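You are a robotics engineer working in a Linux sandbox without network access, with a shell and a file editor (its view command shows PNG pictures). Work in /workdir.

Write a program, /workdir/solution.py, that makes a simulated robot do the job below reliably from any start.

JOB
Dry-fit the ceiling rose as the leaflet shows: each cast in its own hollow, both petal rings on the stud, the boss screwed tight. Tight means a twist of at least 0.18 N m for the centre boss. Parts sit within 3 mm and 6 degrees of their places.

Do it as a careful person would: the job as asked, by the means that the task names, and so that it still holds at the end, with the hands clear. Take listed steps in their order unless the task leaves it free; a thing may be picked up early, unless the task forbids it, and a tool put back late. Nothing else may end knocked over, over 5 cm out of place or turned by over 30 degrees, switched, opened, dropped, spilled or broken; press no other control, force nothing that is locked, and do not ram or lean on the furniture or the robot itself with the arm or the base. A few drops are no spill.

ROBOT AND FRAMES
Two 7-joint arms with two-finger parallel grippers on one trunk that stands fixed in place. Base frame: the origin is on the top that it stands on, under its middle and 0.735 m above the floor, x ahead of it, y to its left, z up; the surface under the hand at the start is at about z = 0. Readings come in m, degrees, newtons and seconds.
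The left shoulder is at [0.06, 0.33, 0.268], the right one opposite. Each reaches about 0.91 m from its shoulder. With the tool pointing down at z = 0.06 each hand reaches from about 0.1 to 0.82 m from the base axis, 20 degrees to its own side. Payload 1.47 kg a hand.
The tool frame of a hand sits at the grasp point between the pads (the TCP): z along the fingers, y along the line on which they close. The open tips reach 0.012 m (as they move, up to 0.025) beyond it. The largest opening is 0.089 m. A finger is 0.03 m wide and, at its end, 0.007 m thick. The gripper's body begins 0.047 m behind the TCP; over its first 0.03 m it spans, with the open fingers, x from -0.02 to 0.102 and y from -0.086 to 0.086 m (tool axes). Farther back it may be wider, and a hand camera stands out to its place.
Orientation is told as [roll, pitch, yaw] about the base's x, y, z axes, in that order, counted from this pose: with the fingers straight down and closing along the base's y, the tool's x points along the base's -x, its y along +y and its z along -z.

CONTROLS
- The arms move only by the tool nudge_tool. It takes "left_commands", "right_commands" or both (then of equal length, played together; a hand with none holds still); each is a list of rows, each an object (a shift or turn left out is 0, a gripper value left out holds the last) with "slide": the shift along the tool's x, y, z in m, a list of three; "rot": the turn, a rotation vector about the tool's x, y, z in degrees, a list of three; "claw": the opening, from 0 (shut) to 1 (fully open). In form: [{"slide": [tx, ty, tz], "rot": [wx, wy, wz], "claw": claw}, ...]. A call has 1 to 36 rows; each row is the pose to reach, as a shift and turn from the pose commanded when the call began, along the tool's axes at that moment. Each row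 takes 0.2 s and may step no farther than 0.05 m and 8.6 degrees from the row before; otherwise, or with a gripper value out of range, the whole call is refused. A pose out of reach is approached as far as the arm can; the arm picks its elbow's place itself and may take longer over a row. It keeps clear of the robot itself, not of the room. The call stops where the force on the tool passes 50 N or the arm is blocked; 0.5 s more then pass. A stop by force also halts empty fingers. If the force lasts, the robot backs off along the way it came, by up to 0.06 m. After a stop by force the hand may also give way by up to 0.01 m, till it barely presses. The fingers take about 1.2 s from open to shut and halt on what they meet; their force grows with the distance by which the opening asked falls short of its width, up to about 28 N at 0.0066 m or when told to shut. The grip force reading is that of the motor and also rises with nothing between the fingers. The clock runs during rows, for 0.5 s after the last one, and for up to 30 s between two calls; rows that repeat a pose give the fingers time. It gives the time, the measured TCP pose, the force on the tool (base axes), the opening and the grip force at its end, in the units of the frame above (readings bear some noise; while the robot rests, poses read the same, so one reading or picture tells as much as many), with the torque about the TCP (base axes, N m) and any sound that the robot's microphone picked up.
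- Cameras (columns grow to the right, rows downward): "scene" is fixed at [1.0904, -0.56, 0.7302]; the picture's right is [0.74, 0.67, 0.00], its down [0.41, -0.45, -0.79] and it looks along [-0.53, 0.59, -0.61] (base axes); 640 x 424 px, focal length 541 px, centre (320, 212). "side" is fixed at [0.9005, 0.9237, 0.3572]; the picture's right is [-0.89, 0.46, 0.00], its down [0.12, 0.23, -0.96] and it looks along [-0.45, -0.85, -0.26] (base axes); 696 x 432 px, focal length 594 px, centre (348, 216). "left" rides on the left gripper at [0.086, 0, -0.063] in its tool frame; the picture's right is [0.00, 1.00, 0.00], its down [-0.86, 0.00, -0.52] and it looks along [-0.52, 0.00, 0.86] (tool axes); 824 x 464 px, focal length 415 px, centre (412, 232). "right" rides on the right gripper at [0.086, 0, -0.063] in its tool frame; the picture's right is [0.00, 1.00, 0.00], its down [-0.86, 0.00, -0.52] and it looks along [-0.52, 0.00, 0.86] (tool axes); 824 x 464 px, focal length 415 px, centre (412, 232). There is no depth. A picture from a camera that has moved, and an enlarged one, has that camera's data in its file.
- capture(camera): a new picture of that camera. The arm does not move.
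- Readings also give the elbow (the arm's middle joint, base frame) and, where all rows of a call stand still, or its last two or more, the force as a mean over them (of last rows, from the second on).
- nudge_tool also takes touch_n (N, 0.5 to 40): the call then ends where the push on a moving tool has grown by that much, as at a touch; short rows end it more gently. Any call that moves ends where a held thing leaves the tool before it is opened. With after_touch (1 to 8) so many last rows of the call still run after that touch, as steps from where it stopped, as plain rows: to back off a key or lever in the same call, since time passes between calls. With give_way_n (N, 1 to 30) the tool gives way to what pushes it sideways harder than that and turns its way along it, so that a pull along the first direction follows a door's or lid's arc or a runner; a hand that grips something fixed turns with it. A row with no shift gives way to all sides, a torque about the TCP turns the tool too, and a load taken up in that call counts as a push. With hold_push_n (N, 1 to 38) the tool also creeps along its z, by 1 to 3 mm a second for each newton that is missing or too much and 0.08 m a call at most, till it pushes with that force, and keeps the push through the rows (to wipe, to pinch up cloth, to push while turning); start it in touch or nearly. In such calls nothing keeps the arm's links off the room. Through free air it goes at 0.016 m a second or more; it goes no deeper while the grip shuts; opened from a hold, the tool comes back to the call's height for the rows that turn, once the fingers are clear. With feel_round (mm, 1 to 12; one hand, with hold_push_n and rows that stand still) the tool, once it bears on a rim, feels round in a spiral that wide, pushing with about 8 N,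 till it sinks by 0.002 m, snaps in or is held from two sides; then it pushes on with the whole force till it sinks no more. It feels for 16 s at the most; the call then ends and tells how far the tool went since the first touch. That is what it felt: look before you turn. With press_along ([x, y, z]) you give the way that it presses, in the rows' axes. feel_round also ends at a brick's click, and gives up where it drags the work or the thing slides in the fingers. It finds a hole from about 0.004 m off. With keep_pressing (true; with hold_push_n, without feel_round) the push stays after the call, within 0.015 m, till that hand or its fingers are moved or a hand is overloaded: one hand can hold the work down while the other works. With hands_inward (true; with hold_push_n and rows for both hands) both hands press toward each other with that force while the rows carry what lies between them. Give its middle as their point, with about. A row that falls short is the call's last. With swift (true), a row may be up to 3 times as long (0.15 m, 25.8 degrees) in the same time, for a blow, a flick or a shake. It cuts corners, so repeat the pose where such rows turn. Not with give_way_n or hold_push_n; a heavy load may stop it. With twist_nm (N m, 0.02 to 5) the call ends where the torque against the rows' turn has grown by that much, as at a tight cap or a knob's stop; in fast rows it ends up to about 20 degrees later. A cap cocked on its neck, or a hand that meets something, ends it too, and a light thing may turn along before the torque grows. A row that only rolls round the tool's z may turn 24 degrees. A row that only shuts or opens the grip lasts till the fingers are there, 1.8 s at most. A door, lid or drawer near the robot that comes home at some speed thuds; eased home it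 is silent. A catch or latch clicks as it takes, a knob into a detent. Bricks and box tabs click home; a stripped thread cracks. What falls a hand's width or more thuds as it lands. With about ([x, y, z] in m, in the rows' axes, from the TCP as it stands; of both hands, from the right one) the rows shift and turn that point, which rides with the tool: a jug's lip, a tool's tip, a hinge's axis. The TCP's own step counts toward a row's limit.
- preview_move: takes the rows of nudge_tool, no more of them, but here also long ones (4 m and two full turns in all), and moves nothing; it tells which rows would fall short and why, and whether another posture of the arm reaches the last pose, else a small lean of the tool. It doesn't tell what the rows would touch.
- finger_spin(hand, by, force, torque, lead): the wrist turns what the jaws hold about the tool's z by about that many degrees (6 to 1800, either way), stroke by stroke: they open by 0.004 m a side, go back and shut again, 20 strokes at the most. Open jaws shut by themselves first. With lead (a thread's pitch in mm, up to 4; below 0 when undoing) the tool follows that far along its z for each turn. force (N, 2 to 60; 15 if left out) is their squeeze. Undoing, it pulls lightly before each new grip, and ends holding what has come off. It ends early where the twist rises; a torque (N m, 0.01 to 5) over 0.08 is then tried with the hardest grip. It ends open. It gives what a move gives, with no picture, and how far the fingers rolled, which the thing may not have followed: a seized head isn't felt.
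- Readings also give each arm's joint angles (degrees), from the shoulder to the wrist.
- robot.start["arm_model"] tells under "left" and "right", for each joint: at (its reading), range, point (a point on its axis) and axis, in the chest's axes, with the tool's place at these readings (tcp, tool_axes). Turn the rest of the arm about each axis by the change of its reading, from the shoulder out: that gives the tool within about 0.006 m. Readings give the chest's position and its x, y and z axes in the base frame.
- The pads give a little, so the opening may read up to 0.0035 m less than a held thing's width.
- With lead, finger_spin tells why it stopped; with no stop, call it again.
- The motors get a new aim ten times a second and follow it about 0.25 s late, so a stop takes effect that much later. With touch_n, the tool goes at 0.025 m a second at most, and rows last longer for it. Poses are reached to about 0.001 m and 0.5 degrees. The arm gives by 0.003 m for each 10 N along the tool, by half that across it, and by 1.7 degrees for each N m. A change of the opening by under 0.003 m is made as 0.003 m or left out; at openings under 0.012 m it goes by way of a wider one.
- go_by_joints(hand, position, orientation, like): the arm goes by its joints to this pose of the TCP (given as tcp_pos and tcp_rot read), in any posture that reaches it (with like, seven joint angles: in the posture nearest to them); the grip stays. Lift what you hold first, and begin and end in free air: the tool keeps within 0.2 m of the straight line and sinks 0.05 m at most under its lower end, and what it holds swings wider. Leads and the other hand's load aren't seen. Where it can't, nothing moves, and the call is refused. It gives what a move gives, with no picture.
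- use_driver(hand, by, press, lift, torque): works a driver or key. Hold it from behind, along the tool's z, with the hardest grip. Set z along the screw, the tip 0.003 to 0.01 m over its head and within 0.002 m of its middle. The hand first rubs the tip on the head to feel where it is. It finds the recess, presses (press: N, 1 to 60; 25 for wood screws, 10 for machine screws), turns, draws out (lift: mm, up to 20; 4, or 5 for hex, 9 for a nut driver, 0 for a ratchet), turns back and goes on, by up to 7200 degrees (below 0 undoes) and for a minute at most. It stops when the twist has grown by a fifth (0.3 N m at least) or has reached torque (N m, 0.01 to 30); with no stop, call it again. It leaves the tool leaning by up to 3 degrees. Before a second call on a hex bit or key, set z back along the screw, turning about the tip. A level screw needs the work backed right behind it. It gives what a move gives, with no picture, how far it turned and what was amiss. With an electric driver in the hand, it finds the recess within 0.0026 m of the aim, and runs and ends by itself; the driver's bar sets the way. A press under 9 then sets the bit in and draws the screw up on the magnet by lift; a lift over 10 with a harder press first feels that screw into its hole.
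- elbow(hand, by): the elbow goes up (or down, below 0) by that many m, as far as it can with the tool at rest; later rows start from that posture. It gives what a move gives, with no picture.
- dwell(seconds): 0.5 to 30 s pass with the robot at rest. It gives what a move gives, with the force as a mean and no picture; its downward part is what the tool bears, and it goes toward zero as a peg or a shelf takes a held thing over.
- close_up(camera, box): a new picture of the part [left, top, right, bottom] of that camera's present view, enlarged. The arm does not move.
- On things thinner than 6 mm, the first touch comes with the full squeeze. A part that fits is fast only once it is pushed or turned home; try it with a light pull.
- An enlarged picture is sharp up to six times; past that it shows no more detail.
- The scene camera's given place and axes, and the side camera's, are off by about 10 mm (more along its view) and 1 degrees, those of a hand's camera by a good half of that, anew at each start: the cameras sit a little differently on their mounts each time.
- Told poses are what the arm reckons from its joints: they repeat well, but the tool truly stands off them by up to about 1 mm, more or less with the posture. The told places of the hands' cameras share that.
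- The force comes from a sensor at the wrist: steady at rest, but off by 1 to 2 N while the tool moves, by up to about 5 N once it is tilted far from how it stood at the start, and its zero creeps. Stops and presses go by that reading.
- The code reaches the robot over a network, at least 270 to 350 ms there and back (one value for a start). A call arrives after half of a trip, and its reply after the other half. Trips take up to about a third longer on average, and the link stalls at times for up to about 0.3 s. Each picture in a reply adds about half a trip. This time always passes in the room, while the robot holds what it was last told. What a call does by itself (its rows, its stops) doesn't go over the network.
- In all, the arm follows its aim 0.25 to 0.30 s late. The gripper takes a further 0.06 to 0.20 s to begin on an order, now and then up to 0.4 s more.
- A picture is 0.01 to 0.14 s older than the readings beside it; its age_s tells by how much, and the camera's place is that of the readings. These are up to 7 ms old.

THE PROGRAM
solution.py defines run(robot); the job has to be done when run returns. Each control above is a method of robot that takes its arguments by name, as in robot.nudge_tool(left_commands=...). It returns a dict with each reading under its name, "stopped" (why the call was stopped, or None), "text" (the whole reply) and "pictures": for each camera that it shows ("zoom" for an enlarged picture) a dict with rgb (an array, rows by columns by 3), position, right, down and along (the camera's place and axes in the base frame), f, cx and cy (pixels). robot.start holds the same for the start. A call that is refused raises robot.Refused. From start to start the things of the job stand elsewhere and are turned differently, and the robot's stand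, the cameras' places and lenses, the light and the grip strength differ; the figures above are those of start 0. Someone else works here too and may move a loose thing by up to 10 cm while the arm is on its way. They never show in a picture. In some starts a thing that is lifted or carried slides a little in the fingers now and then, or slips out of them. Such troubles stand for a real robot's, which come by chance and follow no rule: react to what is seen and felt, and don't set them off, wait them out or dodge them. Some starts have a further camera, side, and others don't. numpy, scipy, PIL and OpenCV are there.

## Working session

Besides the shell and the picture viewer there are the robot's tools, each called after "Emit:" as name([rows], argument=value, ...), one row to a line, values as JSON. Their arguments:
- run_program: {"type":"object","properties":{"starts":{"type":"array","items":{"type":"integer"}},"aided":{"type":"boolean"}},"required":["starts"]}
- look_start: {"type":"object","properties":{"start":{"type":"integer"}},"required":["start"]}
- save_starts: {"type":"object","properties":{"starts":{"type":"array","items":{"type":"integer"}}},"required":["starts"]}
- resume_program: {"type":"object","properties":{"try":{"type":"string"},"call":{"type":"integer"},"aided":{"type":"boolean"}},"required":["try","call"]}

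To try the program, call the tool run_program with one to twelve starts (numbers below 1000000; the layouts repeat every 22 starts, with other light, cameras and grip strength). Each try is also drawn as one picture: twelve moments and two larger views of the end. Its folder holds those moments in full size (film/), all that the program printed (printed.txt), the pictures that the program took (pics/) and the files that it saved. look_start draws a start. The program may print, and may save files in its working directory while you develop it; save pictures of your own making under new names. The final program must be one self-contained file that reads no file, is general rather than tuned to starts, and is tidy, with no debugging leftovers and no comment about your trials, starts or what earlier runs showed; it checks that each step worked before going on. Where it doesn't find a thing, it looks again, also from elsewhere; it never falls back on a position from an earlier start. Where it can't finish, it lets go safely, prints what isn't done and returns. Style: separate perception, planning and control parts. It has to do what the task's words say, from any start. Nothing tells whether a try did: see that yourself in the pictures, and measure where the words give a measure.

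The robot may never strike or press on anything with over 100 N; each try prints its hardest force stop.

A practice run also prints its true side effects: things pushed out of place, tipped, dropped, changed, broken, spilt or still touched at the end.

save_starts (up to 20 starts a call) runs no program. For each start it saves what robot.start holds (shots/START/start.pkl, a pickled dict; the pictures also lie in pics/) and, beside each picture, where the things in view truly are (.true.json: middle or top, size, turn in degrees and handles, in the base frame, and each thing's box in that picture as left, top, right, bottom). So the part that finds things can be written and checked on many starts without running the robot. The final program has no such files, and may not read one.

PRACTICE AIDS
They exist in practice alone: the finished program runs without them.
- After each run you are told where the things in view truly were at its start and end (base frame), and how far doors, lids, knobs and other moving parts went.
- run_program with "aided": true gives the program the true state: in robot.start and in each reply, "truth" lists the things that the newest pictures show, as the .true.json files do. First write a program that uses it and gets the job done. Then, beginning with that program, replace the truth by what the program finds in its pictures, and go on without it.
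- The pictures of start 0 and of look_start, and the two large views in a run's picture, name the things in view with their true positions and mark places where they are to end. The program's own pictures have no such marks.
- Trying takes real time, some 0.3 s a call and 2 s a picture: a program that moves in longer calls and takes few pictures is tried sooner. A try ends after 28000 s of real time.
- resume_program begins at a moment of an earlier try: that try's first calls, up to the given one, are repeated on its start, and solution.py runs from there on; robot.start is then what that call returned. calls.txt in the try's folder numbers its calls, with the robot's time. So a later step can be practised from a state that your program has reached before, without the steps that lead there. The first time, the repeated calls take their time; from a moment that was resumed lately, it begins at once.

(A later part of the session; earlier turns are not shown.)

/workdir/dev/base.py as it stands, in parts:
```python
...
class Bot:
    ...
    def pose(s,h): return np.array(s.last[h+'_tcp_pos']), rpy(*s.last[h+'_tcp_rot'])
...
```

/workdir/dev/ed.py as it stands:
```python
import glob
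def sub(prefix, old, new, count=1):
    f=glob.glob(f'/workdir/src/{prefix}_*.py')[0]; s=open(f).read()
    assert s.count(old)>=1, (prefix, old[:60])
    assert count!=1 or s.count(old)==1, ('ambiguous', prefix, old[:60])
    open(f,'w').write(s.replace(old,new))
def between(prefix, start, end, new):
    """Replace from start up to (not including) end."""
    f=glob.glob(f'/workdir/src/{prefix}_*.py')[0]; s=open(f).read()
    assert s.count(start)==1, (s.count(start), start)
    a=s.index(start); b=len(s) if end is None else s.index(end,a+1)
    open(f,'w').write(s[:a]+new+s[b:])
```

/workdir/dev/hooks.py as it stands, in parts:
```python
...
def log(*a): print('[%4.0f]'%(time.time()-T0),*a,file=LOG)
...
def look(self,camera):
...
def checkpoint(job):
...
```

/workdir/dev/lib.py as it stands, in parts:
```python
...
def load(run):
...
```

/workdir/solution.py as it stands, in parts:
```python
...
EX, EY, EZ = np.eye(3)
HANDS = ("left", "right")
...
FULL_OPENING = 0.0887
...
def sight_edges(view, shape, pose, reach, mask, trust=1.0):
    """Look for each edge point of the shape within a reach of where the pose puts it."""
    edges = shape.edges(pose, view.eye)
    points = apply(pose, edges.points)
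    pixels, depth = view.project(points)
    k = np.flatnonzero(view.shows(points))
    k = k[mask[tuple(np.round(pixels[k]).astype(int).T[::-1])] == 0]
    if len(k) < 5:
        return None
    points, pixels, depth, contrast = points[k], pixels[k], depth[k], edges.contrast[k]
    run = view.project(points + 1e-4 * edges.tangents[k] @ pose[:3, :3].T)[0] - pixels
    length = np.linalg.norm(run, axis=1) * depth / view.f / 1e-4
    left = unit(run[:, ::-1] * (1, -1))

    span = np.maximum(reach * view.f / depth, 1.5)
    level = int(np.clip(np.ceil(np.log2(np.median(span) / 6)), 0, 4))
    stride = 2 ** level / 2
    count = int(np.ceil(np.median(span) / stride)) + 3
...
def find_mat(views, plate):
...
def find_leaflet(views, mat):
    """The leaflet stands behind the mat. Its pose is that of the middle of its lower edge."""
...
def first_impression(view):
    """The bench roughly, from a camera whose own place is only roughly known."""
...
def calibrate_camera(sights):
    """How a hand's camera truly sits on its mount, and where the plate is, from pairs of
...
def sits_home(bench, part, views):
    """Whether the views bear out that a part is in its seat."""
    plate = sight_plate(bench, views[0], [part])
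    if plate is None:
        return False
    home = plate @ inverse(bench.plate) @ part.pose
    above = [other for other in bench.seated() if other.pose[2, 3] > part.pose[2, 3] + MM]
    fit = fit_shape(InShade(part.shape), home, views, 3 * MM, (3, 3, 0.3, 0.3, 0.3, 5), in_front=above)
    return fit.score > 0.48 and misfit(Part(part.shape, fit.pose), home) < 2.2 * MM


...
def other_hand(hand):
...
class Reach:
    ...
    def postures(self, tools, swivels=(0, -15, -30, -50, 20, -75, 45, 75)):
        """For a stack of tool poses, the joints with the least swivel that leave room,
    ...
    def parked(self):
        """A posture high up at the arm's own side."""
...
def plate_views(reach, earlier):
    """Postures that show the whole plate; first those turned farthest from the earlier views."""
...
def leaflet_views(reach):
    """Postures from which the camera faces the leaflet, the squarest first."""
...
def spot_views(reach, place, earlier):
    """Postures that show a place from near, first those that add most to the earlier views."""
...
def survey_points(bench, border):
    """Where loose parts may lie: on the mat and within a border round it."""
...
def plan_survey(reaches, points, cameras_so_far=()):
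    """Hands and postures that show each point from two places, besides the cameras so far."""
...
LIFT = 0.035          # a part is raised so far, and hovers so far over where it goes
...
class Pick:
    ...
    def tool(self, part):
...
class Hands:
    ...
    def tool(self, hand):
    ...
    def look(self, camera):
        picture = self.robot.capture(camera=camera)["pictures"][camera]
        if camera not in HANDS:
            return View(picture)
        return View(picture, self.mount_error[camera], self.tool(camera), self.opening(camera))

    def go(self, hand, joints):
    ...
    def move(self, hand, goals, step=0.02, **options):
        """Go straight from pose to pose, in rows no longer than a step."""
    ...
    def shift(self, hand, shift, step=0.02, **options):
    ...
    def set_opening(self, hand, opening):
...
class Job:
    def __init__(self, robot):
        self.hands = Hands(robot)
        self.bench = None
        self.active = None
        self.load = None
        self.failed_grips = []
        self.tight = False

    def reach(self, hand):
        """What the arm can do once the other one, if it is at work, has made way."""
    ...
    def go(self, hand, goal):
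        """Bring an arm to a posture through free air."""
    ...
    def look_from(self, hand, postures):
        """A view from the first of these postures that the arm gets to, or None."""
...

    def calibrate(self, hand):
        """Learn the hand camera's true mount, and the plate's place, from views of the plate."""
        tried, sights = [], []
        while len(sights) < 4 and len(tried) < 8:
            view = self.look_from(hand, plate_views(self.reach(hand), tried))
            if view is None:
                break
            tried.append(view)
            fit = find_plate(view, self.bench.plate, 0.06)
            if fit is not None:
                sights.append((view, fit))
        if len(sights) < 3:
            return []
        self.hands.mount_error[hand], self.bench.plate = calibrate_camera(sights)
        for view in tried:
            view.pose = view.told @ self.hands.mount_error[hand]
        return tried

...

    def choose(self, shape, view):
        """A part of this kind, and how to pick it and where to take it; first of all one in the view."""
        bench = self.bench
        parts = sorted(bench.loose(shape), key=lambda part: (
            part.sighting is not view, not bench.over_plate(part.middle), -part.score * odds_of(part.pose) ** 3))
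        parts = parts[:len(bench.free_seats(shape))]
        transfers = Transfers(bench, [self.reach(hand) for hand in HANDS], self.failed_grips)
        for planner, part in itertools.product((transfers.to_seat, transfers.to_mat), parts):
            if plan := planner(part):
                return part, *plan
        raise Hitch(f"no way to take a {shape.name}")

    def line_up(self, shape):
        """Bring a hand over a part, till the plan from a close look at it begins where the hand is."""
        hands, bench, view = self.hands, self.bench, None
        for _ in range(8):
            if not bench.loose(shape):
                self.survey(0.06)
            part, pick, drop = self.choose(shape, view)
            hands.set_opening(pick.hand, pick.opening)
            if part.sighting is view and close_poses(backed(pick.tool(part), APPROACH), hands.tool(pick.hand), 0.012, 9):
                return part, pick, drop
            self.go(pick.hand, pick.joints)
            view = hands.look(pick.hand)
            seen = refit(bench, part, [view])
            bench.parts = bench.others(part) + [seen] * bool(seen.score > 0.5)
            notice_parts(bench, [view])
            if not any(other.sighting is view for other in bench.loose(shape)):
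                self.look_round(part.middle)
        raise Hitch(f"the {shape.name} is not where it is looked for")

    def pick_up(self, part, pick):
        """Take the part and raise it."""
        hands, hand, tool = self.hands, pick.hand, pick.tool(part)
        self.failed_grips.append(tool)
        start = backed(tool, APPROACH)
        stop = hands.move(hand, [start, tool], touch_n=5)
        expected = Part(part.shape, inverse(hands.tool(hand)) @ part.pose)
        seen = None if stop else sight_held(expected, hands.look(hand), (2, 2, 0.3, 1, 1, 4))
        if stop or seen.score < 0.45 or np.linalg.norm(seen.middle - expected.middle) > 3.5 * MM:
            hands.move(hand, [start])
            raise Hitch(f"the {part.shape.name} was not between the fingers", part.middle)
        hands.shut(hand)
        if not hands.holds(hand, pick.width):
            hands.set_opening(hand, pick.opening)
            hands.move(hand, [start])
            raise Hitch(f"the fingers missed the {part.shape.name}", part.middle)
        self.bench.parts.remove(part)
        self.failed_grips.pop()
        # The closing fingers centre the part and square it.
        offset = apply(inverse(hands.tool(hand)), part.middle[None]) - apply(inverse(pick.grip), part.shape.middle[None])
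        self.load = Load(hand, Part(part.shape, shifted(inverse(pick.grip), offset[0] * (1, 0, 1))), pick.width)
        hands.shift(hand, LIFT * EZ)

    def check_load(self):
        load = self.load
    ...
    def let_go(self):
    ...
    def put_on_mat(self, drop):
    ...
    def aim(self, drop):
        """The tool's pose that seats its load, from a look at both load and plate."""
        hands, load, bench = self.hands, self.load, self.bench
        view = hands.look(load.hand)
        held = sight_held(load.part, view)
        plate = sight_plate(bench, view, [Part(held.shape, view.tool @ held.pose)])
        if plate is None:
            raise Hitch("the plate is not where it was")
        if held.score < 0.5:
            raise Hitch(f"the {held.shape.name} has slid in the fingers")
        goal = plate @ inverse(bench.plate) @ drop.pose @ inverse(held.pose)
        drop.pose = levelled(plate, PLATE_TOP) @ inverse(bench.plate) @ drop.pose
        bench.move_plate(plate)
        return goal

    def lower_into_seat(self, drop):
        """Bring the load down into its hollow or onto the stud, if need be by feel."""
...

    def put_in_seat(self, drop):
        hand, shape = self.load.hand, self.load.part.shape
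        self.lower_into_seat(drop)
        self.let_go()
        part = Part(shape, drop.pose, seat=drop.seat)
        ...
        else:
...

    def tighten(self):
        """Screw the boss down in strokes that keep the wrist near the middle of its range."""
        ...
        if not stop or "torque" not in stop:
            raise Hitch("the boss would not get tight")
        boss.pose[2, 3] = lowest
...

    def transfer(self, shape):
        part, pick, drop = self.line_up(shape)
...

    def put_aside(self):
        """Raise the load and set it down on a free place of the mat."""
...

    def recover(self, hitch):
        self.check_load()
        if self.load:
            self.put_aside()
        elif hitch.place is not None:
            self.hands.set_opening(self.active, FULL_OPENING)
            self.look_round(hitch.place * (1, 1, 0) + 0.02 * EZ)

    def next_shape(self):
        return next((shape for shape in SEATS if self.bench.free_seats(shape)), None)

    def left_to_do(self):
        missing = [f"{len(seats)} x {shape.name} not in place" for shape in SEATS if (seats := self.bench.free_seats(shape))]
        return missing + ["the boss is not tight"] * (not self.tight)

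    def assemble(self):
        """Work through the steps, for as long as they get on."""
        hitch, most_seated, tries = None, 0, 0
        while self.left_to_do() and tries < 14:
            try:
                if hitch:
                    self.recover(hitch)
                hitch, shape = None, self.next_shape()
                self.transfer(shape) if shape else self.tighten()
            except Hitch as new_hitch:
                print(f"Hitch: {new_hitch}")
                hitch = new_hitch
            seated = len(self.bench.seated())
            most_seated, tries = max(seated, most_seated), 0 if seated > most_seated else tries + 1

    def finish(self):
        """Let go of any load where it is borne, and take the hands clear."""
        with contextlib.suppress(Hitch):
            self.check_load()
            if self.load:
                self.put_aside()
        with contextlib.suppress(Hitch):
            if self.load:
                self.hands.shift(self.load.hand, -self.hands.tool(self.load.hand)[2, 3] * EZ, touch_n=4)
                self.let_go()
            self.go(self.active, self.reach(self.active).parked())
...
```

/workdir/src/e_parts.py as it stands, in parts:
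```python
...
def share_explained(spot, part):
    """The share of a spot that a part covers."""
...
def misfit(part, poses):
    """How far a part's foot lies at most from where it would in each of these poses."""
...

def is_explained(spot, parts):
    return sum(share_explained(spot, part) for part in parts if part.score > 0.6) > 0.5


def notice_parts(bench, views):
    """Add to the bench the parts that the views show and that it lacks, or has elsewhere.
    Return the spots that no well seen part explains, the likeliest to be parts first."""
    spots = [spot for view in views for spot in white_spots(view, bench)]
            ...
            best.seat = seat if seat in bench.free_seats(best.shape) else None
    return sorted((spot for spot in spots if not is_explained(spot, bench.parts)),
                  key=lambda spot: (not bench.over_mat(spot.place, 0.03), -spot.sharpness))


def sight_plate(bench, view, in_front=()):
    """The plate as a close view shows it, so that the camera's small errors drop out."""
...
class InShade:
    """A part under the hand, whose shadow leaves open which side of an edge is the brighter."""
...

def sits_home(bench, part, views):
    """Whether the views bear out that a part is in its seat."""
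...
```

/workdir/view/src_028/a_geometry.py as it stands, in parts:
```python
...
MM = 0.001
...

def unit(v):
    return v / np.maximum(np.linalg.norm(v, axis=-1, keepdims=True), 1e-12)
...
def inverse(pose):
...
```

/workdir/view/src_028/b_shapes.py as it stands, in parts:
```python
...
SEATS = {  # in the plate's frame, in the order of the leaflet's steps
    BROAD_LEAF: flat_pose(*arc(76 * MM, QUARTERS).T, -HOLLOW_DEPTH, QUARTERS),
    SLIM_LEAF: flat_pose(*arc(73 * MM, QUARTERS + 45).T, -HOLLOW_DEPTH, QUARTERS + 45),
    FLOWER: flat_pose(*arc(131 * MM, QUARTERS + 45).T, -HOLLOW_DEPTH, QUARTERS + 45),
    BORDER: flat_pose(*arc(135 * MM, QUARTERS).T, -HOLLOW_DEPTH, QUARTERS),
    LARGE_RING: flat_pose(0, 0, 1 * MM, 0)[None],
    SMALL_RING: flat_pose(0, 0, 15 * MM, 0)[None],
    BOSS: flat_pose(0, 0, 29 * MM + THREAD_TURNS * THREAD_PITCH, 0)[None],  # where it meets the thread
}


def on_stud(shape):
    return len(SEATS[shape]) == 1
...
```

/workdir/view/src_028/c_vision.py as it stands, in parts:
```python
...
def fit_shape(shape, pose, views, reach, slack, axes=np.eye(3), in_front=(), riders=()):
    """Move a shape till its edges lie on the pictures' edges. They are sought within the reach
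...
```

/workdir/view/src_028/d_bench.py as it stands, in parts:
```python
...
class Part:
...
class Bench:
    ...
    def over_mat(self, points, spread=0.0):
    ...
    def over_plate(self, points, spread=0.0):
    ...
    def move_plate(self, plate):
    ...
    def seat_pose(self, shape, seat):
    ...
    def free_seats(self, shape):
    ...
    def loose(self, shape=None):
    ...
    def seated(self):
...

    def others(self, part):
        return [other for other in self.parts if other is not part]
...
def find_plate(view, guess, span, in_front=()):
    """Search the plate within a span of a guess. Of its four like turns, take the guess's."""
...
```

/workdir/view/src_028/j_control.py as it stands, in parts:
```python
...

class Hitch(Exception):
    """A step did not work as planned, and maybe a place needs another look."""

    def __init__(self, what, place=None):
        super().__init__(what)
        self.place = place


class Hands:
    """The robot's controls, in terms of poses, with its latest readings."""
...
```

```bash
cd /workdir && cat > /tmp/e3.py <<'E'
exec(open('/workdir/dev/ed.py').read())
sub('a','def unit(v):','def unit(v):') 
sub('b','''def on_stud(shape):''','''PART_COUNT = sum(map(len, SEATS.values()))


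def on_stud(shape):''')
sub('b','''where it meets the thread
}


PART_COUNT''','''where it meets the thread
}
PART_COUNT''')
sub('d','''    def others(self, part):''','''    def trusted(self):
        """The parts that were seen well, but no loose ones of a kind of which there seem to be too many."""
        good = [part for part in self.loose() if part.score > 0.5]
        return self.seated() + [part for part in good
                                if sum(other.shape is part.shape for other in good) <= len(self.free_seats(part.shape))]

    def next_shape(self):
        return next((shape for shape in SEATS if self.free_seats(shape)), None)

    def others(self, part):''')
between('e','def is_explained','def notice_parts','''def unexplained(bench, spots):
    """The spots that no trusted part accounts for, first those that are likeliest to be parts."""
    parts = bench.trusted()
    spots = [spot for spot in spots if sum(share_explained(spot, part) for part in parts) < 0.5]
    return sorted(spots, key=lambda spot: -spot.sharpness * (1 if bench.over_mat(spot.place, 0.05) else 0.5))


''')
sub('e','''has elsewhere.
    Return the spots that no well seen part explains, the likeliest to be parts first."""''','''has elsewhere.
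    Return all white spots, also those that are cut off."""''')
sub('e','''    return sorted((spot for spot in spots if not is_explained(spot, bench.parts)),
                  key=lambda spot: (not bench.over_mat(spot.place, 0.03), -spot.sharpness))
''','''    return spots
''')
between('e','def sits_home',None,'''def tied_to_plate(bench, views, in_front=()):
    """Those of the views that show the plate, with their poses corrected by where they show it."""
    plates = [(view, plate) for view in views if (plate := sight_plate(bench, view, in_front)) is not None]
    for view, plate in plates:
        view.pose = bench.plate @ inverse(plate) @ view.pose
    return [view for view, _ in plates]


def sits_home(bench, part, views, in_shade=False):
    """Whether views that are tied to the plate bear out that a part is in its seat."""
    above = [other for other in bench.seated() if other.pose[2, 3] > part.pose[2, 3] + MM]
    shape = InShade(part.shape) if in_shade else part.shape
    fit = fit_shape(shape, part.pose, views, 3 * MM, (3, 3, 0.3, 0.3, 0.3, 5), in_front=above)
    log('HOME' if in_shade else 'REVIEW', part.shape.name, part.seat, part in bench.parts, tw(part.pose, fit.pose), 'sc %.2f n %.0f misfit %.1f' % (fit.score, fit.count, 1000 * misfit(Part(part.shape, fit.pose), part.pose)))
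    return fit.score > 0.48 and misfit(Part(part.shape, fit.pose), part.pose) < 2.2 * MM


def review_plate(bench, views):
    """From views of the whole plate, learn where it is, which seats are filled and what else lies on it."""
    if not any(sight_plate(bench, view) is not None for view in views):
        if fits := [fit for view in views if (fit := find_plate(view, bench.plate, 0.15))]:
            bench.move_plate(max(fits, key=lambda fit: fit.score).pose)
    views = tied_to_plate(bench, views)
    if not views:
        raise Hitch("the plate is not to be seen")
    bench.parts = [part for part in bench.parts if part.seat is not None or not bench.over_plate(part.middle)]
    if shape := bench.next_shape():
        bench.parts += [Part(shape, bench.seat_pose(shape, seat), seat=seat) for seat in bench.free_seats(shape)]
    for part in sorted(bench.seated(), key=lambda part: -part.pose[2, 3]):
        if not sits_home(bench, part, views):
            bench.parts.remove(part)
    notice_parts(bench, views)
''')
sub('j','''class Hitch(Exception):
    """A step did not work as planned, and maybe a place needs another look."""

    def __init__(self, what, place=None):
        super().__init__(what)
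        self.place = place


''','')
sub('a','''def unit(v):''','''class Hitch(Exception):
    """A step did not work as planned, and maybe a place needs another look."""

    def __init__(self, what, place=None):
        super().__init__(what)
        self.place = place


def unit(v):''')
E
python /tmp/e3.py && grep -n "sits_home\|next_shape" src/k_job.py
```

```text
247:        if sits_home(self.bench, part, [self.hands.look(hand)]):
283:        if not sits_home(bench, boss, [hands.look(hand)]):
313:    def next_shape(self):
327:                hitch, shape = None, self.next_shape()
```

```bash
cd /workdir && cat > /tmp/e4.py <<'E'
exec(open('/workdir/dev/ed.py').read())
sub('e','''def review_plate(bench, views):
    """From views of the whole plate, learn where it is, which seats are filled and what else lies on it."""''','''def review_plate(bench, views, screwed_down):
    """From views of the whole plate, learn where it is, which seats are filled and what else lies on it.
    What is screwed down, or lies under another part on the stud, is beyond doubt."""''')
sub('e','''        if not sits_home(bench, part, views):
            bench.parts.remove(part)
''','''        if on_stud(part.shape) and screwed_down or sits_home(bench, part, views):
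            screwed_down |= on_stud(part.shape)
        else:
            bench.parts.remove(part)
''')
between('e','def review_plate',None,'''def review_plate(bench, views, stud_is_sure):
    """From views of the whole plate, learn where it is, which seats are filled and what else lies on it."""
    if not any(sight_plate(bench, view) is not None for view in views):
        if fits := [fit for view in views if (fit := find_plate(view, bench.plate, 0.15))]:
            bench.move_plate(max(fits, key=lambda fit: fit.score).pose)
    views = tied_to_plate(bench, views)
    if not views:
        raise Hitch("the plate is not to be seen")
    bench.parts = [part for part in bench.parts if part.seat is not None or not bench.over_plate(part.middle)]
    if shape := bench.next_shape():
        bench.parts += [Part(shape, bench.seat_pose(shape, seat), seat=seat) for seat in bench.free_seats(shape)]
    for part in sorted(bench.seated(), key=lambda part: -part.pose[2, 3]):
        if on_stud(part.shape) and stud_is_sure:
            continue
        if not sits_home(bench, part, views):
            bench.parts.remove(part)
        elif on_stud(part.shape):
            stud_is_sure = True  # the parts under this one hold it up
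    notice_parts(bench, views)
''')
sub('k','''        self.tight = False

''','''        self.searches = 0
        self.surveyed = self.tight = self.inspected = False

''')
between('k','    def calibrate(self','    def choose(self','''    def views_from(self, postures, count):
        """So many views, each from the best of the postures after the views before it; by either hand."""
        views = []
        for hand in (self.active, other_hand(self.active)):
            while len(views) < count and (view := self.look_from(hand, postures(self.reach(hand), views))):
                views.append(view)
        return views

    def calibrate(self, hand):
        """Learn the hand camera's true mount, and the plate's place, from views of the plate."""
        tried, sights = [], []
        while len(sights) < 4 and len(tried) < 8:
            view = self.look_from(hand, plate_views(self.reach(hand), tried))
            if view is None:
                break
            tried.append(view)
            fit = find_plate(view, self.bench.plate, 0.06)
            if fit is not None:
                sights.append((view, fit))
        if len(sights) < 3:
            raise Hitch(f"the {hand} camera did not get to see the plate")
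        self.hands.mount_error[hand], self.bench.plate = calibrate_camera(sights)
        for view in tried:
            view.pose = view.told @ self.hands.mount_error[hand]
        return tried

    def first_look(self):
        """The bench roughly, and the view, from the first camera that shows the plate."""
        for camera in ("scene", "scene", "side", *HANDS):
            with contextlib.suppress(Hitch):
                view = self.hands.look(camera)
                if bench := first_impression(view):
                    return bench, view
        raise Hitch("the plate is not to be seen")

    def get_bearings(self):
        """Find the fixtures, calibrate both hands' cameras and list the parts."""
        bench, overview = self.first_look()
        self.bench, rough_plate = bench, bench.plate
        first = min(HANDS, key=lambda hand: np.linalg.norm(self.hands.tool(hand)[:2, 3] - bench.plate[:2, 3]))
        views = self.calibrate(first)
        correction = bench.plate @ inverse(rough_plate)
        overview.pose, bench.leaflet = correction @ overview.pose, correction @ bench.leaflet
        bench.mat, bench.doubt = find_mat(views, bench.plate), 0.02
        facing = self.look_from(first, leaflet_views(self.reach(first)))
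        bench.leaflet = find_leaflet([*views, facing or overview], bench.mat)
        bench.doubt = 0.003
        self.survey(0.06, views + self.calibrate(other_hand(first)))
        self.surveyed = True

    def survey(self, border, views=()):
        """Look over the mat and a border round it, and list the loose parts anew.
        While some are missing, look closer at the white spots that remain."""
        bench, views = self.bench, list(views)
        reaches = [self.reach(self.active), self.reach(other_hand(self.active))]
        for hand, joints in plan_survey(reaches, survey_points(bench, border), [view.pose for view in views]):
            views += filter(None, [self.look_from(hand, [joints])])
        bench.mat = find_mat(views, bench.plate)
        bench.parts = [part for part in bench.parts if bench.over_plate(part.middle)]
        spots = [spot for spot in notice_parts(bench, views) if not bench.over_plate(spot.place)]
        for _ in range(5):
            spots = unexplained(bench, spots)
            log('SURVEY', len(bench.trusted()), len(bench.parts), [(spot.place[:2].round(2).tolist(), round(spot.sharpness, 2)) for spot in spots[:3]])
            if not spots or len(bench.trusted()) == PART_COUNT:
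                break
            place = spots[0].place
            self.look_round(place)
            spots = [spot for spot in spots if np.linalg.norm(spot.place - place) > 0.03]

    def inspect_plate(self):
        review_plate(self.bench, self.views_from(plate_views, 3), self.tight)

    def look_round(self, place):
        """Look at a place from several sides, and list the parts there anew."""
        bench = self.bench
        self.hands.set_opening(self.active, FULL_OPENING)
        if bench.over_plate(place):
            self.inspect_plate()
        else:
            views = self.views_from(lambda reach, earlier: spot_views(reach, place, earlier), 2)
            bench.parts = [part for part in bench.parts
                           if part.seat is not None or np.linalg.norm(part.middle - place) > 0.03]
            notice_parts(bench, views)

    def search(self, shape):
        """Look again for a kind of part that is missing or seems out of reach, each time more widely."""
        self.searches += 1
        log('SEARCH', shape.name, self.searches)
        if self.searches % 2:
            for part in self.bench.loose(shape):
                if part.score < 0.6 or not self.bench.lacks(shape):
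                    self.look_round(part.middle)
            self.inspect_plate()
        else:
            self.survey(0.03 * self.searches)

''')
sub('d','''    def next_shape(self):''','''    def lacks(self, shape):
        return len(self.loose(shape)) < len(self.free_seats(shape))

    def next_shape(self):''')
sub('k','''        raise Hitch(f"no way to take a {shape.name}")
''','''        return None
''')
sub('k','''            if not bench.loose(shape):
                self.survey(0.06)
            part, pick, drop = self.choose(shape, view)
''','''            if bench.lacks(shape) or not (plan := self.choose(shape, view)):
                break
            part, pick, drop = plan
''')
sub('k','''        raise Hitch(f"the {shape.name} is not where it is looked for")
''','''        return None
''')
sub('k','''        """Bring a hand over a part, till the plan from a close look at it begins where the hand is."""''','''        """Bring a hand over a part, till the plan from a close look at it begins where the hand is.
        Return that plan, or None if a part is missing or out of reach."""''')
sub('k','''        hands.shift(hand, LIFT * EZ)
        self.check_load()
''','''        stop = hands.shift(hand, LIFT * EZ, touch_n=15)
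        self.check_load()
        if stop:
            hands.move(hand, [tool])
            self.let_go()
            raise Hitch(f"the {part.shape.name} would not come up", part.middle)
''')
sub('k','''        if plate is None:
            raise Hitch("the plate is not where it was")
        if held''','''        if plate is None:
            raise Hitch("the plate is not where it was", bench.plate[:3, 3])
        if held''')
sub('k','''            raise Hitch("the plate is not where it was")
        offset''','''            raise Hitch("the plate is not where it was", bench.plate[:3, 3])
        offset''')
between('k','    def put_in_seat','    def tighten','''    def seen_home(self, part):
        """Whether the hand's camera, over a part that it has just left, shows it in its seat."""
        views = tied_to_plate(self.bench, [self.hands.look(self.active)], [part])
        return bool(views) and sits_home(self.bench, part, views, in_shade=True)

    def put_in_seat(self, drop):
        shape = self.load.part.shape
        self.lower_into_seat(drop)
        self.let_go()
        part = Part(shape, drop.pose, seat=drop.seat)
        if not self.seen_home(part):
            raise Hitch(f"the {shape.name} is not seen in its seat", part.middle)
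        self.bench.parts.append(part)

''')
sub('k','raise Hitch("the boss would not get tight")','raise Hitch("the boss would not get tight", boss.middle)')
sub('k','''        if not sits_home(bench, boss, [hands.look(hand)]):
            raise Hitch("the boss is not down on the rings")''','''        if not self.seen_home(boss):
            raise Hitch("the boss is not seen down on the rings", boss.middle)''')
between('k','    def transfer(self','    def put_aside','''    def transfer(self, part, pick, drop):
        self.pick_up(part, pick)
        if drop.seat is None:
            self.put_on_mat(drop)
        else:
            self.put_in_seat(drop)

''')
between('k','    def recover(self',None,'''    def recover(self, hitch):
        self.check_load()
        if self.load:
            self.put_aside()
        if hitch.place is not None:
            self.look_round(hitch.place * (1, 1, 0) + 0.02 * EZ)

    def take_step(self):
        """Do the next thing that is to be done."""
        if not self.surveyed:
            self.get_bearings()
        elif shape := self.bench.next_shape():
            if plan := self.line_up(shape):
                self.transfer(*plan)
            else:
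                self.search(shape)
        elif not self.tight:
            self.tighten()
        else:
            self.inspect_plate()
            self.inspected = self.bench.next_shape() is None

    def left_to_do(self):
        if not self.surveyed:
            return ["the plate and the parts were not found"]
        undone = [f"{len(seats)} x {shape.name} not in place" for shape in SEATS if (seats := self.bench.free_seats(shape))]
        undone += ["the boss is not tight"] * (not self.tight)
        return undone or ["the last look at the rose"] * (not self.inspected)

    def assemble(self):
        """Work through the steps, for as long as they get on."""
        hitch, most_seated, tries = None, 0, 0
        while self.left_to_do() and tries < 16:
            try:
                if hitch:
                    self.recover(hitch)
                hitch = None
                if self.surveyed: checkpoint(self)
                self.take_step()
            except Hitch as new_hitch:
                print(f"Hitch: {new_hitch}")
                log('HITCH', new_hitch)
                hitch = new_hitch
            tries += 1
            if self.surveyed and len(self.bench.seated()) > most_seated:
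                most_seated, tries, self.searches = len(self.bench.seated()), 0, 0

    def finish(self):
        """Let go of any load where it is borne, and take the hands clear."""
        with contextlib.suppress(Hitch):
            self.check_load()
            if self.load:
                self.put_aside()
        with contextlib.suppress(Hitch):
            if self.load:
                self.hands.shift(self.load.hand, -self.hands.tool(self.load.hand)[2, 3] * EZ, touch_n=4)
                self.let_go()
            if self.active:
                self.go(self.active, self.reach(self.active).parked())


def run(robot):
    job = Job(robot)
    job.assemble()
    job.finish()
    undone = job.left_to_do()
    print("Not done: " + "; ".join(undone) if undone else "Done: the rose is fitted and the boss is tight.")
''')
sub('j','''        picture = self.robot.capture(camera=camera)["pictures"][camera]
''','''        try:
            picture = self.robot.capture(camera=camera)["pictures"][camera]
        except self.robot.Refused as refusal:
            raise Hitch(f"no picture from the {camera} camera: {refusal}") from None
''')
E
python /tmp/e4.py && sed -i 's/(if \\w+: )?/(if [\\w.]+: )?/' build.py && sed -i 's/job.active=c\[.active.\]; NC\[0\]=k/job.active=c["active"]; NC[0]=k; job.surveyed=True/' dev/hooks.py && cat >> dev/hooks.py <<'E'

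REVIEW_AT=set()
_ts=Job.take_step
def ts(self):
    _ts(self)
    n=len(self.bench.seated())
    if n in REVIEW_AT: REVIEW_AT.discard(n); log('EXTRA REVIEW',n); self.inspect_plate()
Job.take_step=ts
E
python build.py dev && sed -i 's/^REVIEW_AT=set()/REVIEW_AT={1,5,9,13,16,17,18}/' solution.py && python -c "import ast;ast.parse(open('solution.py').read())" && python -m pyflakes solution.py 2>&1 | head
```

```text
2325 lines
python3.13: No module named pyflakes
```

Emit:
run_program(starts=[6,11,14,19,20,21], aided=true)

```text
start 6: the program ran to its end; ended at 1130 s after 534 calls; force stops 0; side effects: none; picture: runs/029_start6/film.png
truly, at the start (base frame, m): broad leaf cast middle [0.449, 0.046, 0.019], turned -132.0 degrees; slim leaf cast middle [0.352, 0.143, 0.019], turned -138.0 degrees; flower cast middle [0.919, -0.318, 0.019], turned 127.0 degrees; beaded border cast middle [0.813, -0.297, 0.019], turned -133.0 degrees; broad leaf cast middle [0.396, 0.099, 0.019], turned -139.0 degrees; slim leaf cast middle [0.339, 0.238, 0.019], turned 138.0 degrees; flower cast middle [0.569, -0.458, 0.019], turned 44.0 degrees; beaded border cast middle [0.765, -0.345, 0.019], turned -136.0 degrees; broad leaf cast middle [0.363, -0.049, 0.019], turned 165.0 degrees; slim leaf cast middle [0.281, 0.072, 0.019], turned -131.0 degrees; flower cast middle [0.651, -0.349, 0.019], turned 81.0 degrees; beaded border cast middle [0.925, -0.417, 0.019], turned 136.0 degrees; broad leaf cast middle [0.318, 0.021, 0.019], turned -130.0 degrees; slim leaf cast middle [0.116, -0.039, 0.01], turned 126.0 degrees; flower cast middle [0.786, -0.557, 0.019], turned -74.0 degrees; beaded border cast middle [0.648, -0.542, 0.019], turned 32.0 degrees
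truly, at the end (base frame, m): broad leaf cast middle [0.585, -0.137, 0.031], turned 45.0 degrees; slim leaf cast middle [0.531, -0.265, 0.031], turned -90.0 degrees; flower cast middle [0.399, -0.191, 0.031], turned -117.0 degrees; beaded border cast middle [0.62, -0.103, 0.031], turned 45.0 degrees; broad leaf cast middle [0.585, -0.244, 0.031], turned -45.0 degrees; slim leaf cast middle [0.531, -0.117, 0.031], turned 90.0 degrees; flower cast middle [0.531, -0.321, 0.031], turned 30.0 degrees; beaded border cast middle [0.619, -0.28, 0.031], turned -45.0 degrees; broad leaf cast middle [0.477, -0.245, 0.031], turned -135.0 degrees; slim leaf cast middle [0.458, -0.192, 0.031], turned 180.0 degrees; flower cast middle [0.662, -0.191, 0.031], turned 121.0 degrees; beaded border cast middle [0.443, -0.281, 0.031], turned -135.0 degrees; broad leaf cast middle [0.476, -0.137, 0.031], turned 135.0 degrees; slim leaf cast middle [0.604, -0.19, 0.031], turned 0.0 degrees; flower cast middle [0.531, -0.06, 0.031], turned 30.0 degrees; beaded border cast middle [0.442, -0.103, 0.031], turned 135.0 degrees
Hitch: the flower would not go home
Done: the rose is fitted and the boss is tight.

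start 11: the program ran to its end; ended at 1069 s after 504 calls; force stops 0; side effects: none; picture: runs/029_start11/film.png
truly, at the start (base frame, m): broad leaf cast middle [0.444, 0.021, 0.019], turned -37.0 degrees; slim leaf cast middle [0.352, 0.143, 0.019], turned -138.0 degrees; flower cast middle [0.925, -0.325, 0.019], turned 170.0 degrees; beaded border cast middle [0.813, -0.268, 0.019], turned -166.0 degrees; broad leaf cast middle [0.404, 0.105, 0.019], turned -143.0 degrees; slim leaf cast middle [0.278, 0.243, 0.011], turned -114.0 degrees; flower cast middle [0.884, -0.409, 0.019], turned -105.0 degrees; beaded border cast middle [0.765, -0.345, 0.019], turned -136.0 degrees; broad leaf cast middle [0.371, -0.032, 0.019], turned -137.0 degrees; slim leaf cast middle [0.281, 0.072, 0.019], turned -131.0 degrees; flower cast middle [0.869, -0.473, 0.019], turned 52.0 degrees; beaded border cast middle [0.717, -0.393, 0.019], turned -134.0 degrees; broad leaf cast middle [0.318, 0.021, 0.019], turned -130.0 degrees; slim leaf cast middle [0.494, 0.109, 0.019], turned 138.0 degrees; flower cast middle [0.641, -0.449, 0.019], turned -44.0 degrees; beaded border cast middle [0.647, -0.559, 0.016], turned -132.0 degrees
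truly, at the end (base frame, m): broad leaf cast middle [0.585, -0.245, 0.031], turned -45.0 degrees; slim leaf cast middle [0.457, -0.191, 0.031], turned 180.0 degrees; flower cast middle [0.399, -0.191, 0.031], turned -58.0 degrees; beaded border cast middle [0.62, -0.103, 0.031], turned 45.0 degrees; broad leaf cast middle [0.585, -0.136, 0.031], turned 45.0 degrees; slim leaf cast middle [0.531, -0.264, 0.031], turned -91.0 degrees; flower cast middle [0.531, -0.06, 0.031], turned 30.0 degrees; beaded border cast middle [0.442, -0.102, 0.031], turned 135.0 degrees; broad leaf cast middle [0.476, -0.245, 0.031], turned -135.0 degrees; slim leaf cast middle [0.531, -0.117, 0.031], turned 90.0 degrees; flower cast middle [0.531, -0.322, 0.031], turned -30.0 degrees; beaded border cast middle [0.618, -0.28, 0.031], turned -45.0 degrees; broad leaf cast middle [0.476, -0.136, 0.031], turned 135.0 degrees; slim leaf cast middle [0.604, -0.191, 0.031], turned 0.0 degrees; flower cast middle [0.662, -0.19, 0.031], turned 0.0 degrees; beaded border cast middle [0.442, -0.279, 0.031], turned -134.0 degrees
Hitch: the beaded border would not go home
Done: the rose is fitted and the boss is tight.

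start 14: the program ran to its end; ended at 883 s after 418 calls; force stops 0; side effects: none; picture: runs/029_start14/film.png
truly, at the start (base frame, m): broad leaf cast middle [0.6, 0.165, 0.019], turned -177.0 degrees; slim leaf cast middle [0.6, 0.302, 0.019], turned 177.0 degrees; flower cast middle [0.642, -0.493, 0.019], turned 105.0 degrees; beaded border cast middle [0.615, -0.334, 0.019], turned -178.0 degrees; broad leaf cast middle [0.6, 0.24, 0.019], turned 176.0 degrees; slim leaf cast middle [0.679, 0.235, 0.019], turned -78.0 degrees; flower cast middle [0.416, -0.457, 0.019], turned 138.0 degrees; beaded border cast middle [0.547, -0.335, 0.019], turned 179.0 degrees; broad leaf cast middle [0.49, 0.165, 0.019], turned 178.0 degrees; slim leaf cast middle [0.5, 0.302, 0.019], turned -176.0 degrees; flower cast middle [0.575, -0.457, 0.019], turned -171.0 degrees; beaded border cast middle [0.479, -0.335, 0.019], turned -179.0 degrees; broad leaf cast middle [0.49, 0.24, 0.019], turned -175.0 degrees; slim leaf cast middle [0.311, 0.397, 0.011], turned -149.0 degrees; flower cast middle [0.347, -0.485, 0.019], turned 114.0 degrees; beaded border cast middle [0.339, -0.349, 0.019], turned 93.0 degrees
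truly, at the end (base frame, m): broad leaf cast middle [0.49, 0.017, 0.031], turned 90.0 degrees; slim leaf cast middle [0.438, -0.008, 0.031], turned 135.0 degrees; flower cast middle [0.583, -0.152, 0.031], turned 135.0 degrees; beaded border cast middle [0.491, -0.185, 0.031], turned -90.0 degrees; broad leaf cast middle [0.413, -0.06, 0.031], turned -180.0 degrees; slim leaf cast middle [0.541, -0.111, 0.031], turned -46.0 degrees; flower cast middle [0.398, 0.033, 0.031], turned -43.0 degrees; beaded border cast middle [0.49, 0.065, 0.031], turned 90.0 degrees; broad leaf cast middle [0.567, -0.06, 0.031], turned 0.0 degrees; slim leaf cast middle [0.541, -0.008, 0.031], turned 45.0 degrees; flower cast middle [0.398, -0.152, 0.031], turned 166.0 degrees; beaded border cast middle [0.616, -0.06, 0.031], turned 0.0 degrees; broad leaf cast middle [0.49, -0.137, 0.031], turned -90.0 degrees; slim leaf cast middle [0.439, -0.111, 0.031], turned -134.0 degrees; flower cast middle [0.583, 0.033, 0.031], turned -135.0 degrees; beaded border cast middle [0.365, -0.06, 0.031], turned 179.0 degrees
Hitch: the broad leaf was not between the fingers
Done: the rose is fitted and the boss is tight.

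start 19: the program ran to its end; ended at 1106 s after 507 calls; force stops 0; side effects: none; picture: runs/029_start19/film.png
truly, at the start (base frame, m): broad leaf cast middle [0.6, 0.165, 0.019], turned -177.0 degrees; slim leaf cast middle [0.6, 0.302, 0.019], turned 177.0 degrees; flower cast middle [0.353, -0.487, 0.019], turned 48.0 degrees; beaded border cast middle [0.674, -0.359, 0.019], turned 176.0 degrees; broad leaf cast middle [0.6, 0.24, 0.019], turned 176.0 degrees; slim leaf cast middle [0.287, 0.388, 0.011], turned 93.0 degrees; flower cast middle [0.605, -0.471, 0.019], turned -71.0 degrees; beaded border cast middle [0.547, -0.335, 0.019], turned 179.0 degrees; broad leaf cast middle [0.49, 0.165, 0.019], turned 178.0 degrees; slim leaf cast middle [0.5, 0.302, 0.019], turned -176.0 degrees; flower cast middle [0.335, -0.35, 0.019], turned 111.0 degrees; beaded border cast middle [0.478, -0.408, 0.019], turned -168.0 degrees; broad leaf cast middle [0.49, 0.24, 0.019], turned -175.0 degrees; slim leaf cast middle [0.326, 0.245, 0.019], turned -51.0 degrees; flower cast middle [0.386, -0.369, 0.019], turned 158.0 degrees; beaded border cast middle [0.432, -0.251, 0.019], turned -93.0 degrees
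truly, at the end (base frame, m): broad leaf cast middle [0.566, -0.059, 0.031], turned 0.0 degrees; slim leaf cast middle [0.438, -0.008, 0.031], turned 135.0 degrees; flower cast middle [0.397, -0.152, 0.031], turned -15.0 degrees; beaded border cast middle [0.615, -0.059, 0.031], turned 0.0 degrees; broad leaf cast middle [0.491, -0.136, 0.031], turned -90.0 degrees; slim leaf cast middle [0.439, -0.112, 0.031], turned -135.0 degrees; flower cast middle [0.583, 0.034, 0.031], turned -134.0 degrees; beaded border cast middle [0.489, 0.066, 0.031], turned 90.0 degrees; broad leaf cast middle [0.49, 0.017, 0.031], turned 90.0 degrees; slim leaf cast middle [0.542, -0.008, 0.031], turned 45.0 degrees; flower cast middle [0.583, -0.151, 0.031], turned 77.0 degrees; beaded border cast middle [0.365, -0.06, 0.031], turned -179.0 degrees; broad leaf cast middle [0.414, -0.06, 0.031], turned 180.0 degrees; slim leaf cast middle [0.542, -0.111, 0.031], turned -45.0 degrees; flower cast middle [0.397, 0.034, 0.031], turned 134.0 degrees; beaded border cast middle [0.49, -0.184, 0.031], turned -90.0 degrees
Hitch: the beaded border slipped out of the fingers
Hitch: the beaded border would not go home
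Hitch: the small petal ring was not between the fingers
Done: the rose is fitted and the boss is tight.

start 20: the program ran to its end; ended at 1096 s after 513 calls; force stops 0; side effects: none; picture: runs/029_start20/film.png
truly, at the start (base frame, m): broad leaf cast middle [0.449, 0.046, 0.019], turned -132.0 degrees; slim leaf cast middle [0.352, 0.143, 0.019], turned -138.0 degrees; flower cast middle [0.87, -0.443, 0.019], turned 161.0 degrees; beaded border cast middle [0.813, -0.297, 0.019], turned -133.0 degrees; broad leaf cast middle [0.396, 0.099, 0.019], turned -139.0 degrees; slim leaf cast middle [0.332, 0.226, 0.019], turned 52.0 degrees; flower cast middle [0.668, -0.556, 0.019], turned -77.0 degrees; beaded border cast middle [0.765, -0.345, 0.019], turned -136.0 degrees; broad leaf cast middle [0.385, -0.032, 0.019], turned 34.0 degrees; slim leaf cast middle [0.281, 0.072, 0.019], turned -131.0 degrees; flower cast middle [0.743, -0.524, 0.019], turned -20.0 degrees; beaded border cast middle [0.717, -0.393, 0.019], turned -134.0 degrees; broad leaf cast middle [0.318, 0.021, 0.019], turned -130.0 degrees; slim leaf cast middle [0.136, -0.024, 0.019], turned 1.0 degrees; flower cast middle [0.741, -0.604, 0.019], turned 5.0 degrees; beaded border cast middle [0.669, -0.441, 0.019], turned -137.0 degrees
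truly, at the end (base frame, m): broad leaf cast middle [0.584, -0.245, 0.031], turned -45.0 degrees; slim leaf cast middle [0.457, -0.192, 0.031], turned -180.0 degrees; flower cast middle [0.399, -0.191, 0.031], turned -58.0 degrees; beaded border cast middle [0.619, -0.103, 0.031], turned 45.0 degrees; broad leaf cast middle [0.476, -0.137, 0.031], turned 135.0 degrees; slim leaf cast middle [0.604, -0.192, 0.031], turned 0.0 degrees; flower cast middle [0.531, -0.06, 0.031], turned -89.0 degrees; beaded border cast middle [0.443, -0.28, 0.031], turned -135.0 degrees; broad leaf cast middle [0.584, -0.138, 0.031], turned 45.0 degrees; slim leaf cast middle [0.531, -0.118, 0.031], turned 90.0 degrees; flower cast middle [0.531, -0.322, 0.031], turned -88.0 degrees; beaded border cast middle [0.618, -0.28, 0.031], turned -45.0 degrees; broad leaf cast middle [0.476, -0.245, 0.031], turned -135.0 degrees; slim leaf cast middle [0.531, -0.264, 0.031], turned -90.0 degrees; flower cast middle [0.661, -0.192, 0.031], turned 1.0 degrees; beaded border cast middle [0.441, -0.103, 0.031], turned 135.0 degrees
Hitch: the beaded border would not go home
Hitch: the fingers missed the boss
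Hitch: the boss was not between the fingers
Done: the rose is fitted and the boss is tight.

start 21: the program ran to its end; ended at 995 s after 454 calls; force stops 0; side effects: none; picture: runs/029_start21/film.png
truly, at the start (base frame, m): broad leaf cast middle [0.6, 0.165, 0.019], turned -177.0 degrees; slim leaf cast middle [0.6, 0.302, 0.019], turned 177.0 degrees; flower cast middle [0.56, -0.444, 0.019], turned -16.0 degrees; beaded border cast middle [0.615, -0.335, 0.019], turned -178.0 degrees; broad leaf cast middle [0.6, 0.24, 0.019], turned 176.0 degrees; slim leaf cast middle [0.552, 0.355, 0.019], turned 117.0 degrees; flower cast middle [0.336, -0.471, 0.019], turned 126.0 degrees; beaded border cast middle [0.547, -0.335, 0.019], turned 179.0 degrees; broad leaf cast middle [0.49, 0.165, 0.019], turned 178.0 degrees; slim leaf cast middle [0.5, 0.302, 0.019], turned -176.0 degrees; flower cast middle [0.688, -0.423, 0.015], turned -13.0 degrees; beaded border cast middle [0.479, -0.335, 0.019], turned -179.0 degrees; broad leaf cast middle [0.49, 0.24, 0.019], turned -175.0 degrees; slim leaf cast middle [0.426, 0.376, 0.019], turned -111.0 degrees; flower cast middle [0.549, -0.518, 0.015], turned -167.0 degrees; beaded border cast middle [0.411, -0.335, 0.019], turned 178.0 degrees
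truly, at the end (base frame, m): broad leaf cast middle [0.491, -0.136, 0.031], turned -90.0 degrees; slim leaf cast middle [0.543, -0.009, 0.031], turned 45.0 degrees; flower cast middle [0.397, -0.152, 0.031], turned -75.0 degrees; beaded border cast middle [0.491, 0.065, 0.031], turned 90.0 degrees; broad leaf cast middle [0.415, -0.06, 0.031], turned 180.0 degrees; slim leaf cast middle [0.44, -0.112, 0.031], turned -135.0 degrees; flower cast middle [0.584, -0.152, 0.031], turned 135.0 degrees; beaded border cast middle [0.366, -0.061, 0.031], turned 180.0 degrees; broad leaf cast middle [0.566, -0.061, 0.031], turned -1.0 degrees; slim leaf cast middle [0.438, -0.009, 0.031], turned 135.0 degrees; flower cast middle [0.397, 0.033, 0.031], turned 136.0 degrees; beaded border cast middle [0.616, -0.06, 0.031], turned 0.0 degrees; broad leaf cast middle [0.491, 0.016, 0.031], turned 90.0 degrees; slim leaf cast middle [0.543, -0.111, 0.031], turned -45.0 degrees; flower cast middle [0.583, 0.034, 0.031], turned 168.0 degrees; beaded border cast middle [0.492, -0.185, 0.031], turned -90.0 degrees
Hitch: the slim leaf is not seen in its seat
Hitch: the beaded border would not go home
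Done: the rose is fitted and the boss is tight.
```

```bash
cd /workdir && cat > dev/t44.py <<'E'
import re,sys,glob,collections,numpy as np
S=collections.defaultdict(list)
for a in sys.argv[1:]:
  for f in sorted(glob.glob(f'/workdir/runs/{a}/log.txt')):
    for l in open(f):
        m=re.search(r'(REVIEW|HOME) (.*?) (\d) (True|False) \[.*\] sc (\S+) n (\S+) misfit (\S+)',l)
        if m: S[m[1],m[2]].append((float(m[5]),float(m[6]),float(m[7]),f.split('/')[-2][4:]))
for k,v in sorted(S.items()):
    hi=[x for x in v if x[0]>.48 and x[2]<2.2]; lo=[x for x in v if x not in hi]
    print(k,'pass',len(hi),'sc',np.percentile([x[0] for x in hi],[0,10,50]).round(2),'n min',min(x[1] for x in hi),'misfit max',max(x[2] for x in hi),'| fail',len(lo),sorted(lo)[::-1][:4])
E
python dev/t44.py '029*'; grep -h "SURVEY\|SEARCH" runs/029*/log.txt | cut -c1-150
```

```text
('HOME', 'beaded border') pass 23 sc [0.72 0.79 0.86] n min 113.0 misfit max 1.4 | fail 0 []
('HOME', 'boss') pass 12 sc [0.58 0.59 0.62] n min 28.0 misfit max 1.1 | fail 0 []
('HOME', 'broad leaf') pass 24 sc [0.67 0.72 0.76] n min 80.0 misfit max 1.1 | fail 0 []
('HOME', 'flower') pass 24 sc [0.61 0.64 0.72] n min 28.0 misfit max 1.2 | fail 0 []
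('HOME', 'large petal ring') pass 6 sc [0.82 0.84 0.86] n min 111.0 misfit max 1.0 | fail 0 []
('HOME', 'slim leaf') pass 23 sc [0.7  0.71 0.76] n min 55.0 misfit max 1.2 | fail 1 [(0.71, 62.0, 2.5, 'start21')]
('HOME', 'small petal ring') pass 6 sc [0.64 0.66 0.72] n min 51.0 misfit max 1.2 | fail 0 []
('REVIEW', 'beaded border') pass 105 sc [0.64 0.76 0.86] n min 393.0 misfit max 2.1 | fail 19 [(0.27, 168.0, 3.8, 'start14'), (0.25, 159.0, 4.3, 'start6'), (0.19, 128.0, 5.3, 'start20'), (0.19, 122.0, 2.4, 'start14')]
[ 109] SURVEY 17 19 [([0.93, -0.33], np.float32(0.25)), ([0.93, -0.33], np.float32(0.25)), ([0.93, -0.32], np.float32(0.23))]
[ 124] SURVEY 19 20 [([0.57, -0.41], np.float32(0.13)), ([0.78, -0.17], np.float32(0.09)), ([-0.02, 0.04], np.float32(0.11))]
[  87] SURVEY 19 19 [([0.68, 0.12], np.float32(0.15)), ([0.67, -0.39], np.float32(0.14)), ([0.67, -0.05], np.float32(0.14))]
[ 105] SURVEY 19 19 [([0.67, 0.2], np.float32(0.14)), ([0.33, 0.19], np.float32(0.13)), ([0.92, 0.22], np.float32(0.26))]
[  96] SURVEY 19 20 [([0.41, -0.1], np.float32(0.23)), ([0.56, -0.42], np.float32(0.14)), ([0.47, 0.13], np.float32(0.11))]
[  93] SURVEY 18 20 [([0.38, 0.18], np.float32(0.37)), ([0.36, 0.17], np.float32(0.36)), ([0.39, 0.18], np.float32(0.36))]
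[ 102] SURVEY 18 20 [([0.92, 0.21], np.float32(0.23)), ([0.11, -0.35], np.float32(0.18)), ([0.36, 0.11], np.float32(0.07))]
[ 109] SURVEY 18 22 [([0.11, -0.35], np.float32(0.18)), ([0.36, 0.11], np.float32(0.07)), ([0.09, -0.32], np.float32(0.13))]
[ 109] SURVEY 18 22 [([0.36, 0.11], np.float32(0.07)), ([0.09, 0.32], np.float32(0.12)), ([0.1, 0.32], np.float32(0.12))]
[ 113] SURVEY 18 22 [([0.09, 0.32], np.float32(0.12)), ([0.1, 0.32], np.float32(0.12)), ([0.35, -0.23], np.float32(0.06))]
[  95] SURVEY 18 20 [([0.29, -0.1], np.float32(0.37)), ([0.29, -0.1], np.float32(0.37)), ([0.29, -0.1], np.float32(0.36))]
[ 107] SURVEY 18 20 [([0.45, -0.06], np.float32(0.24)), ([0.32, -0.1], np.float32(0.24)), ([0.5, 0.1], np.float32(0.15))]
[ 111] SURVEY 18 20 [([0.32, -0.1], np.float32(0.24)), ([0.5, 0.1], np.float32(0.15)), ([0.4, 0.19], np.float32(0.13))]
[ 115] SURVEY 18 20 [([0.5, 0.1], np.float32(0.15)), ([0.4, 0.19], np.float32(0.13)), ([0.6, -0.0], np.float32(0.1))]
[ 119] SURVEY 18 20 [([0.4, 0.19], np.float32(0.13)), ([0.6, -0.0], np.float32(0.1)), ([0.46, 0.15], np.float32(0.09))]Traceback (most recent call last):
  File "/workdir/dev/t44.py", line 10, in <module>
    print(k,'pass',len(hi),'sc',np.percentile([x[0] for x in hi],[0,10,50]).round(2),'n min',min(x[1] for x in hi),'misfit max',max(x[2] for x in hi),'| fail',len(lo),sorted(lo)[::-1][:4])
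                                ~~~~~~~~~~~~~^^^^^^^^^^^^^^^^^^^^^^^^^^^^^^
    return _quantile_unchecked(
        a, q, axis, out, overwrite_input, method, keepdims, weights)
    return _ureduce(a,
                    func=_quantile_ureduce_func,
    ...<5 lines>...
                    overwrite_input=overwrite_input,
                    method=method)
    r = func(a, **kwargs)
    result = _quantile(arr,
                       quantiles=q,
    ...<2 lines>...
                       out=out,
                       weights=wgt)
    slices_having_nans = np.isnan(arr[-1, ...])
                                  ~~~^^^^^^^^^
IndexError: index -1 is out of bounds for axis 0 with size 0
```

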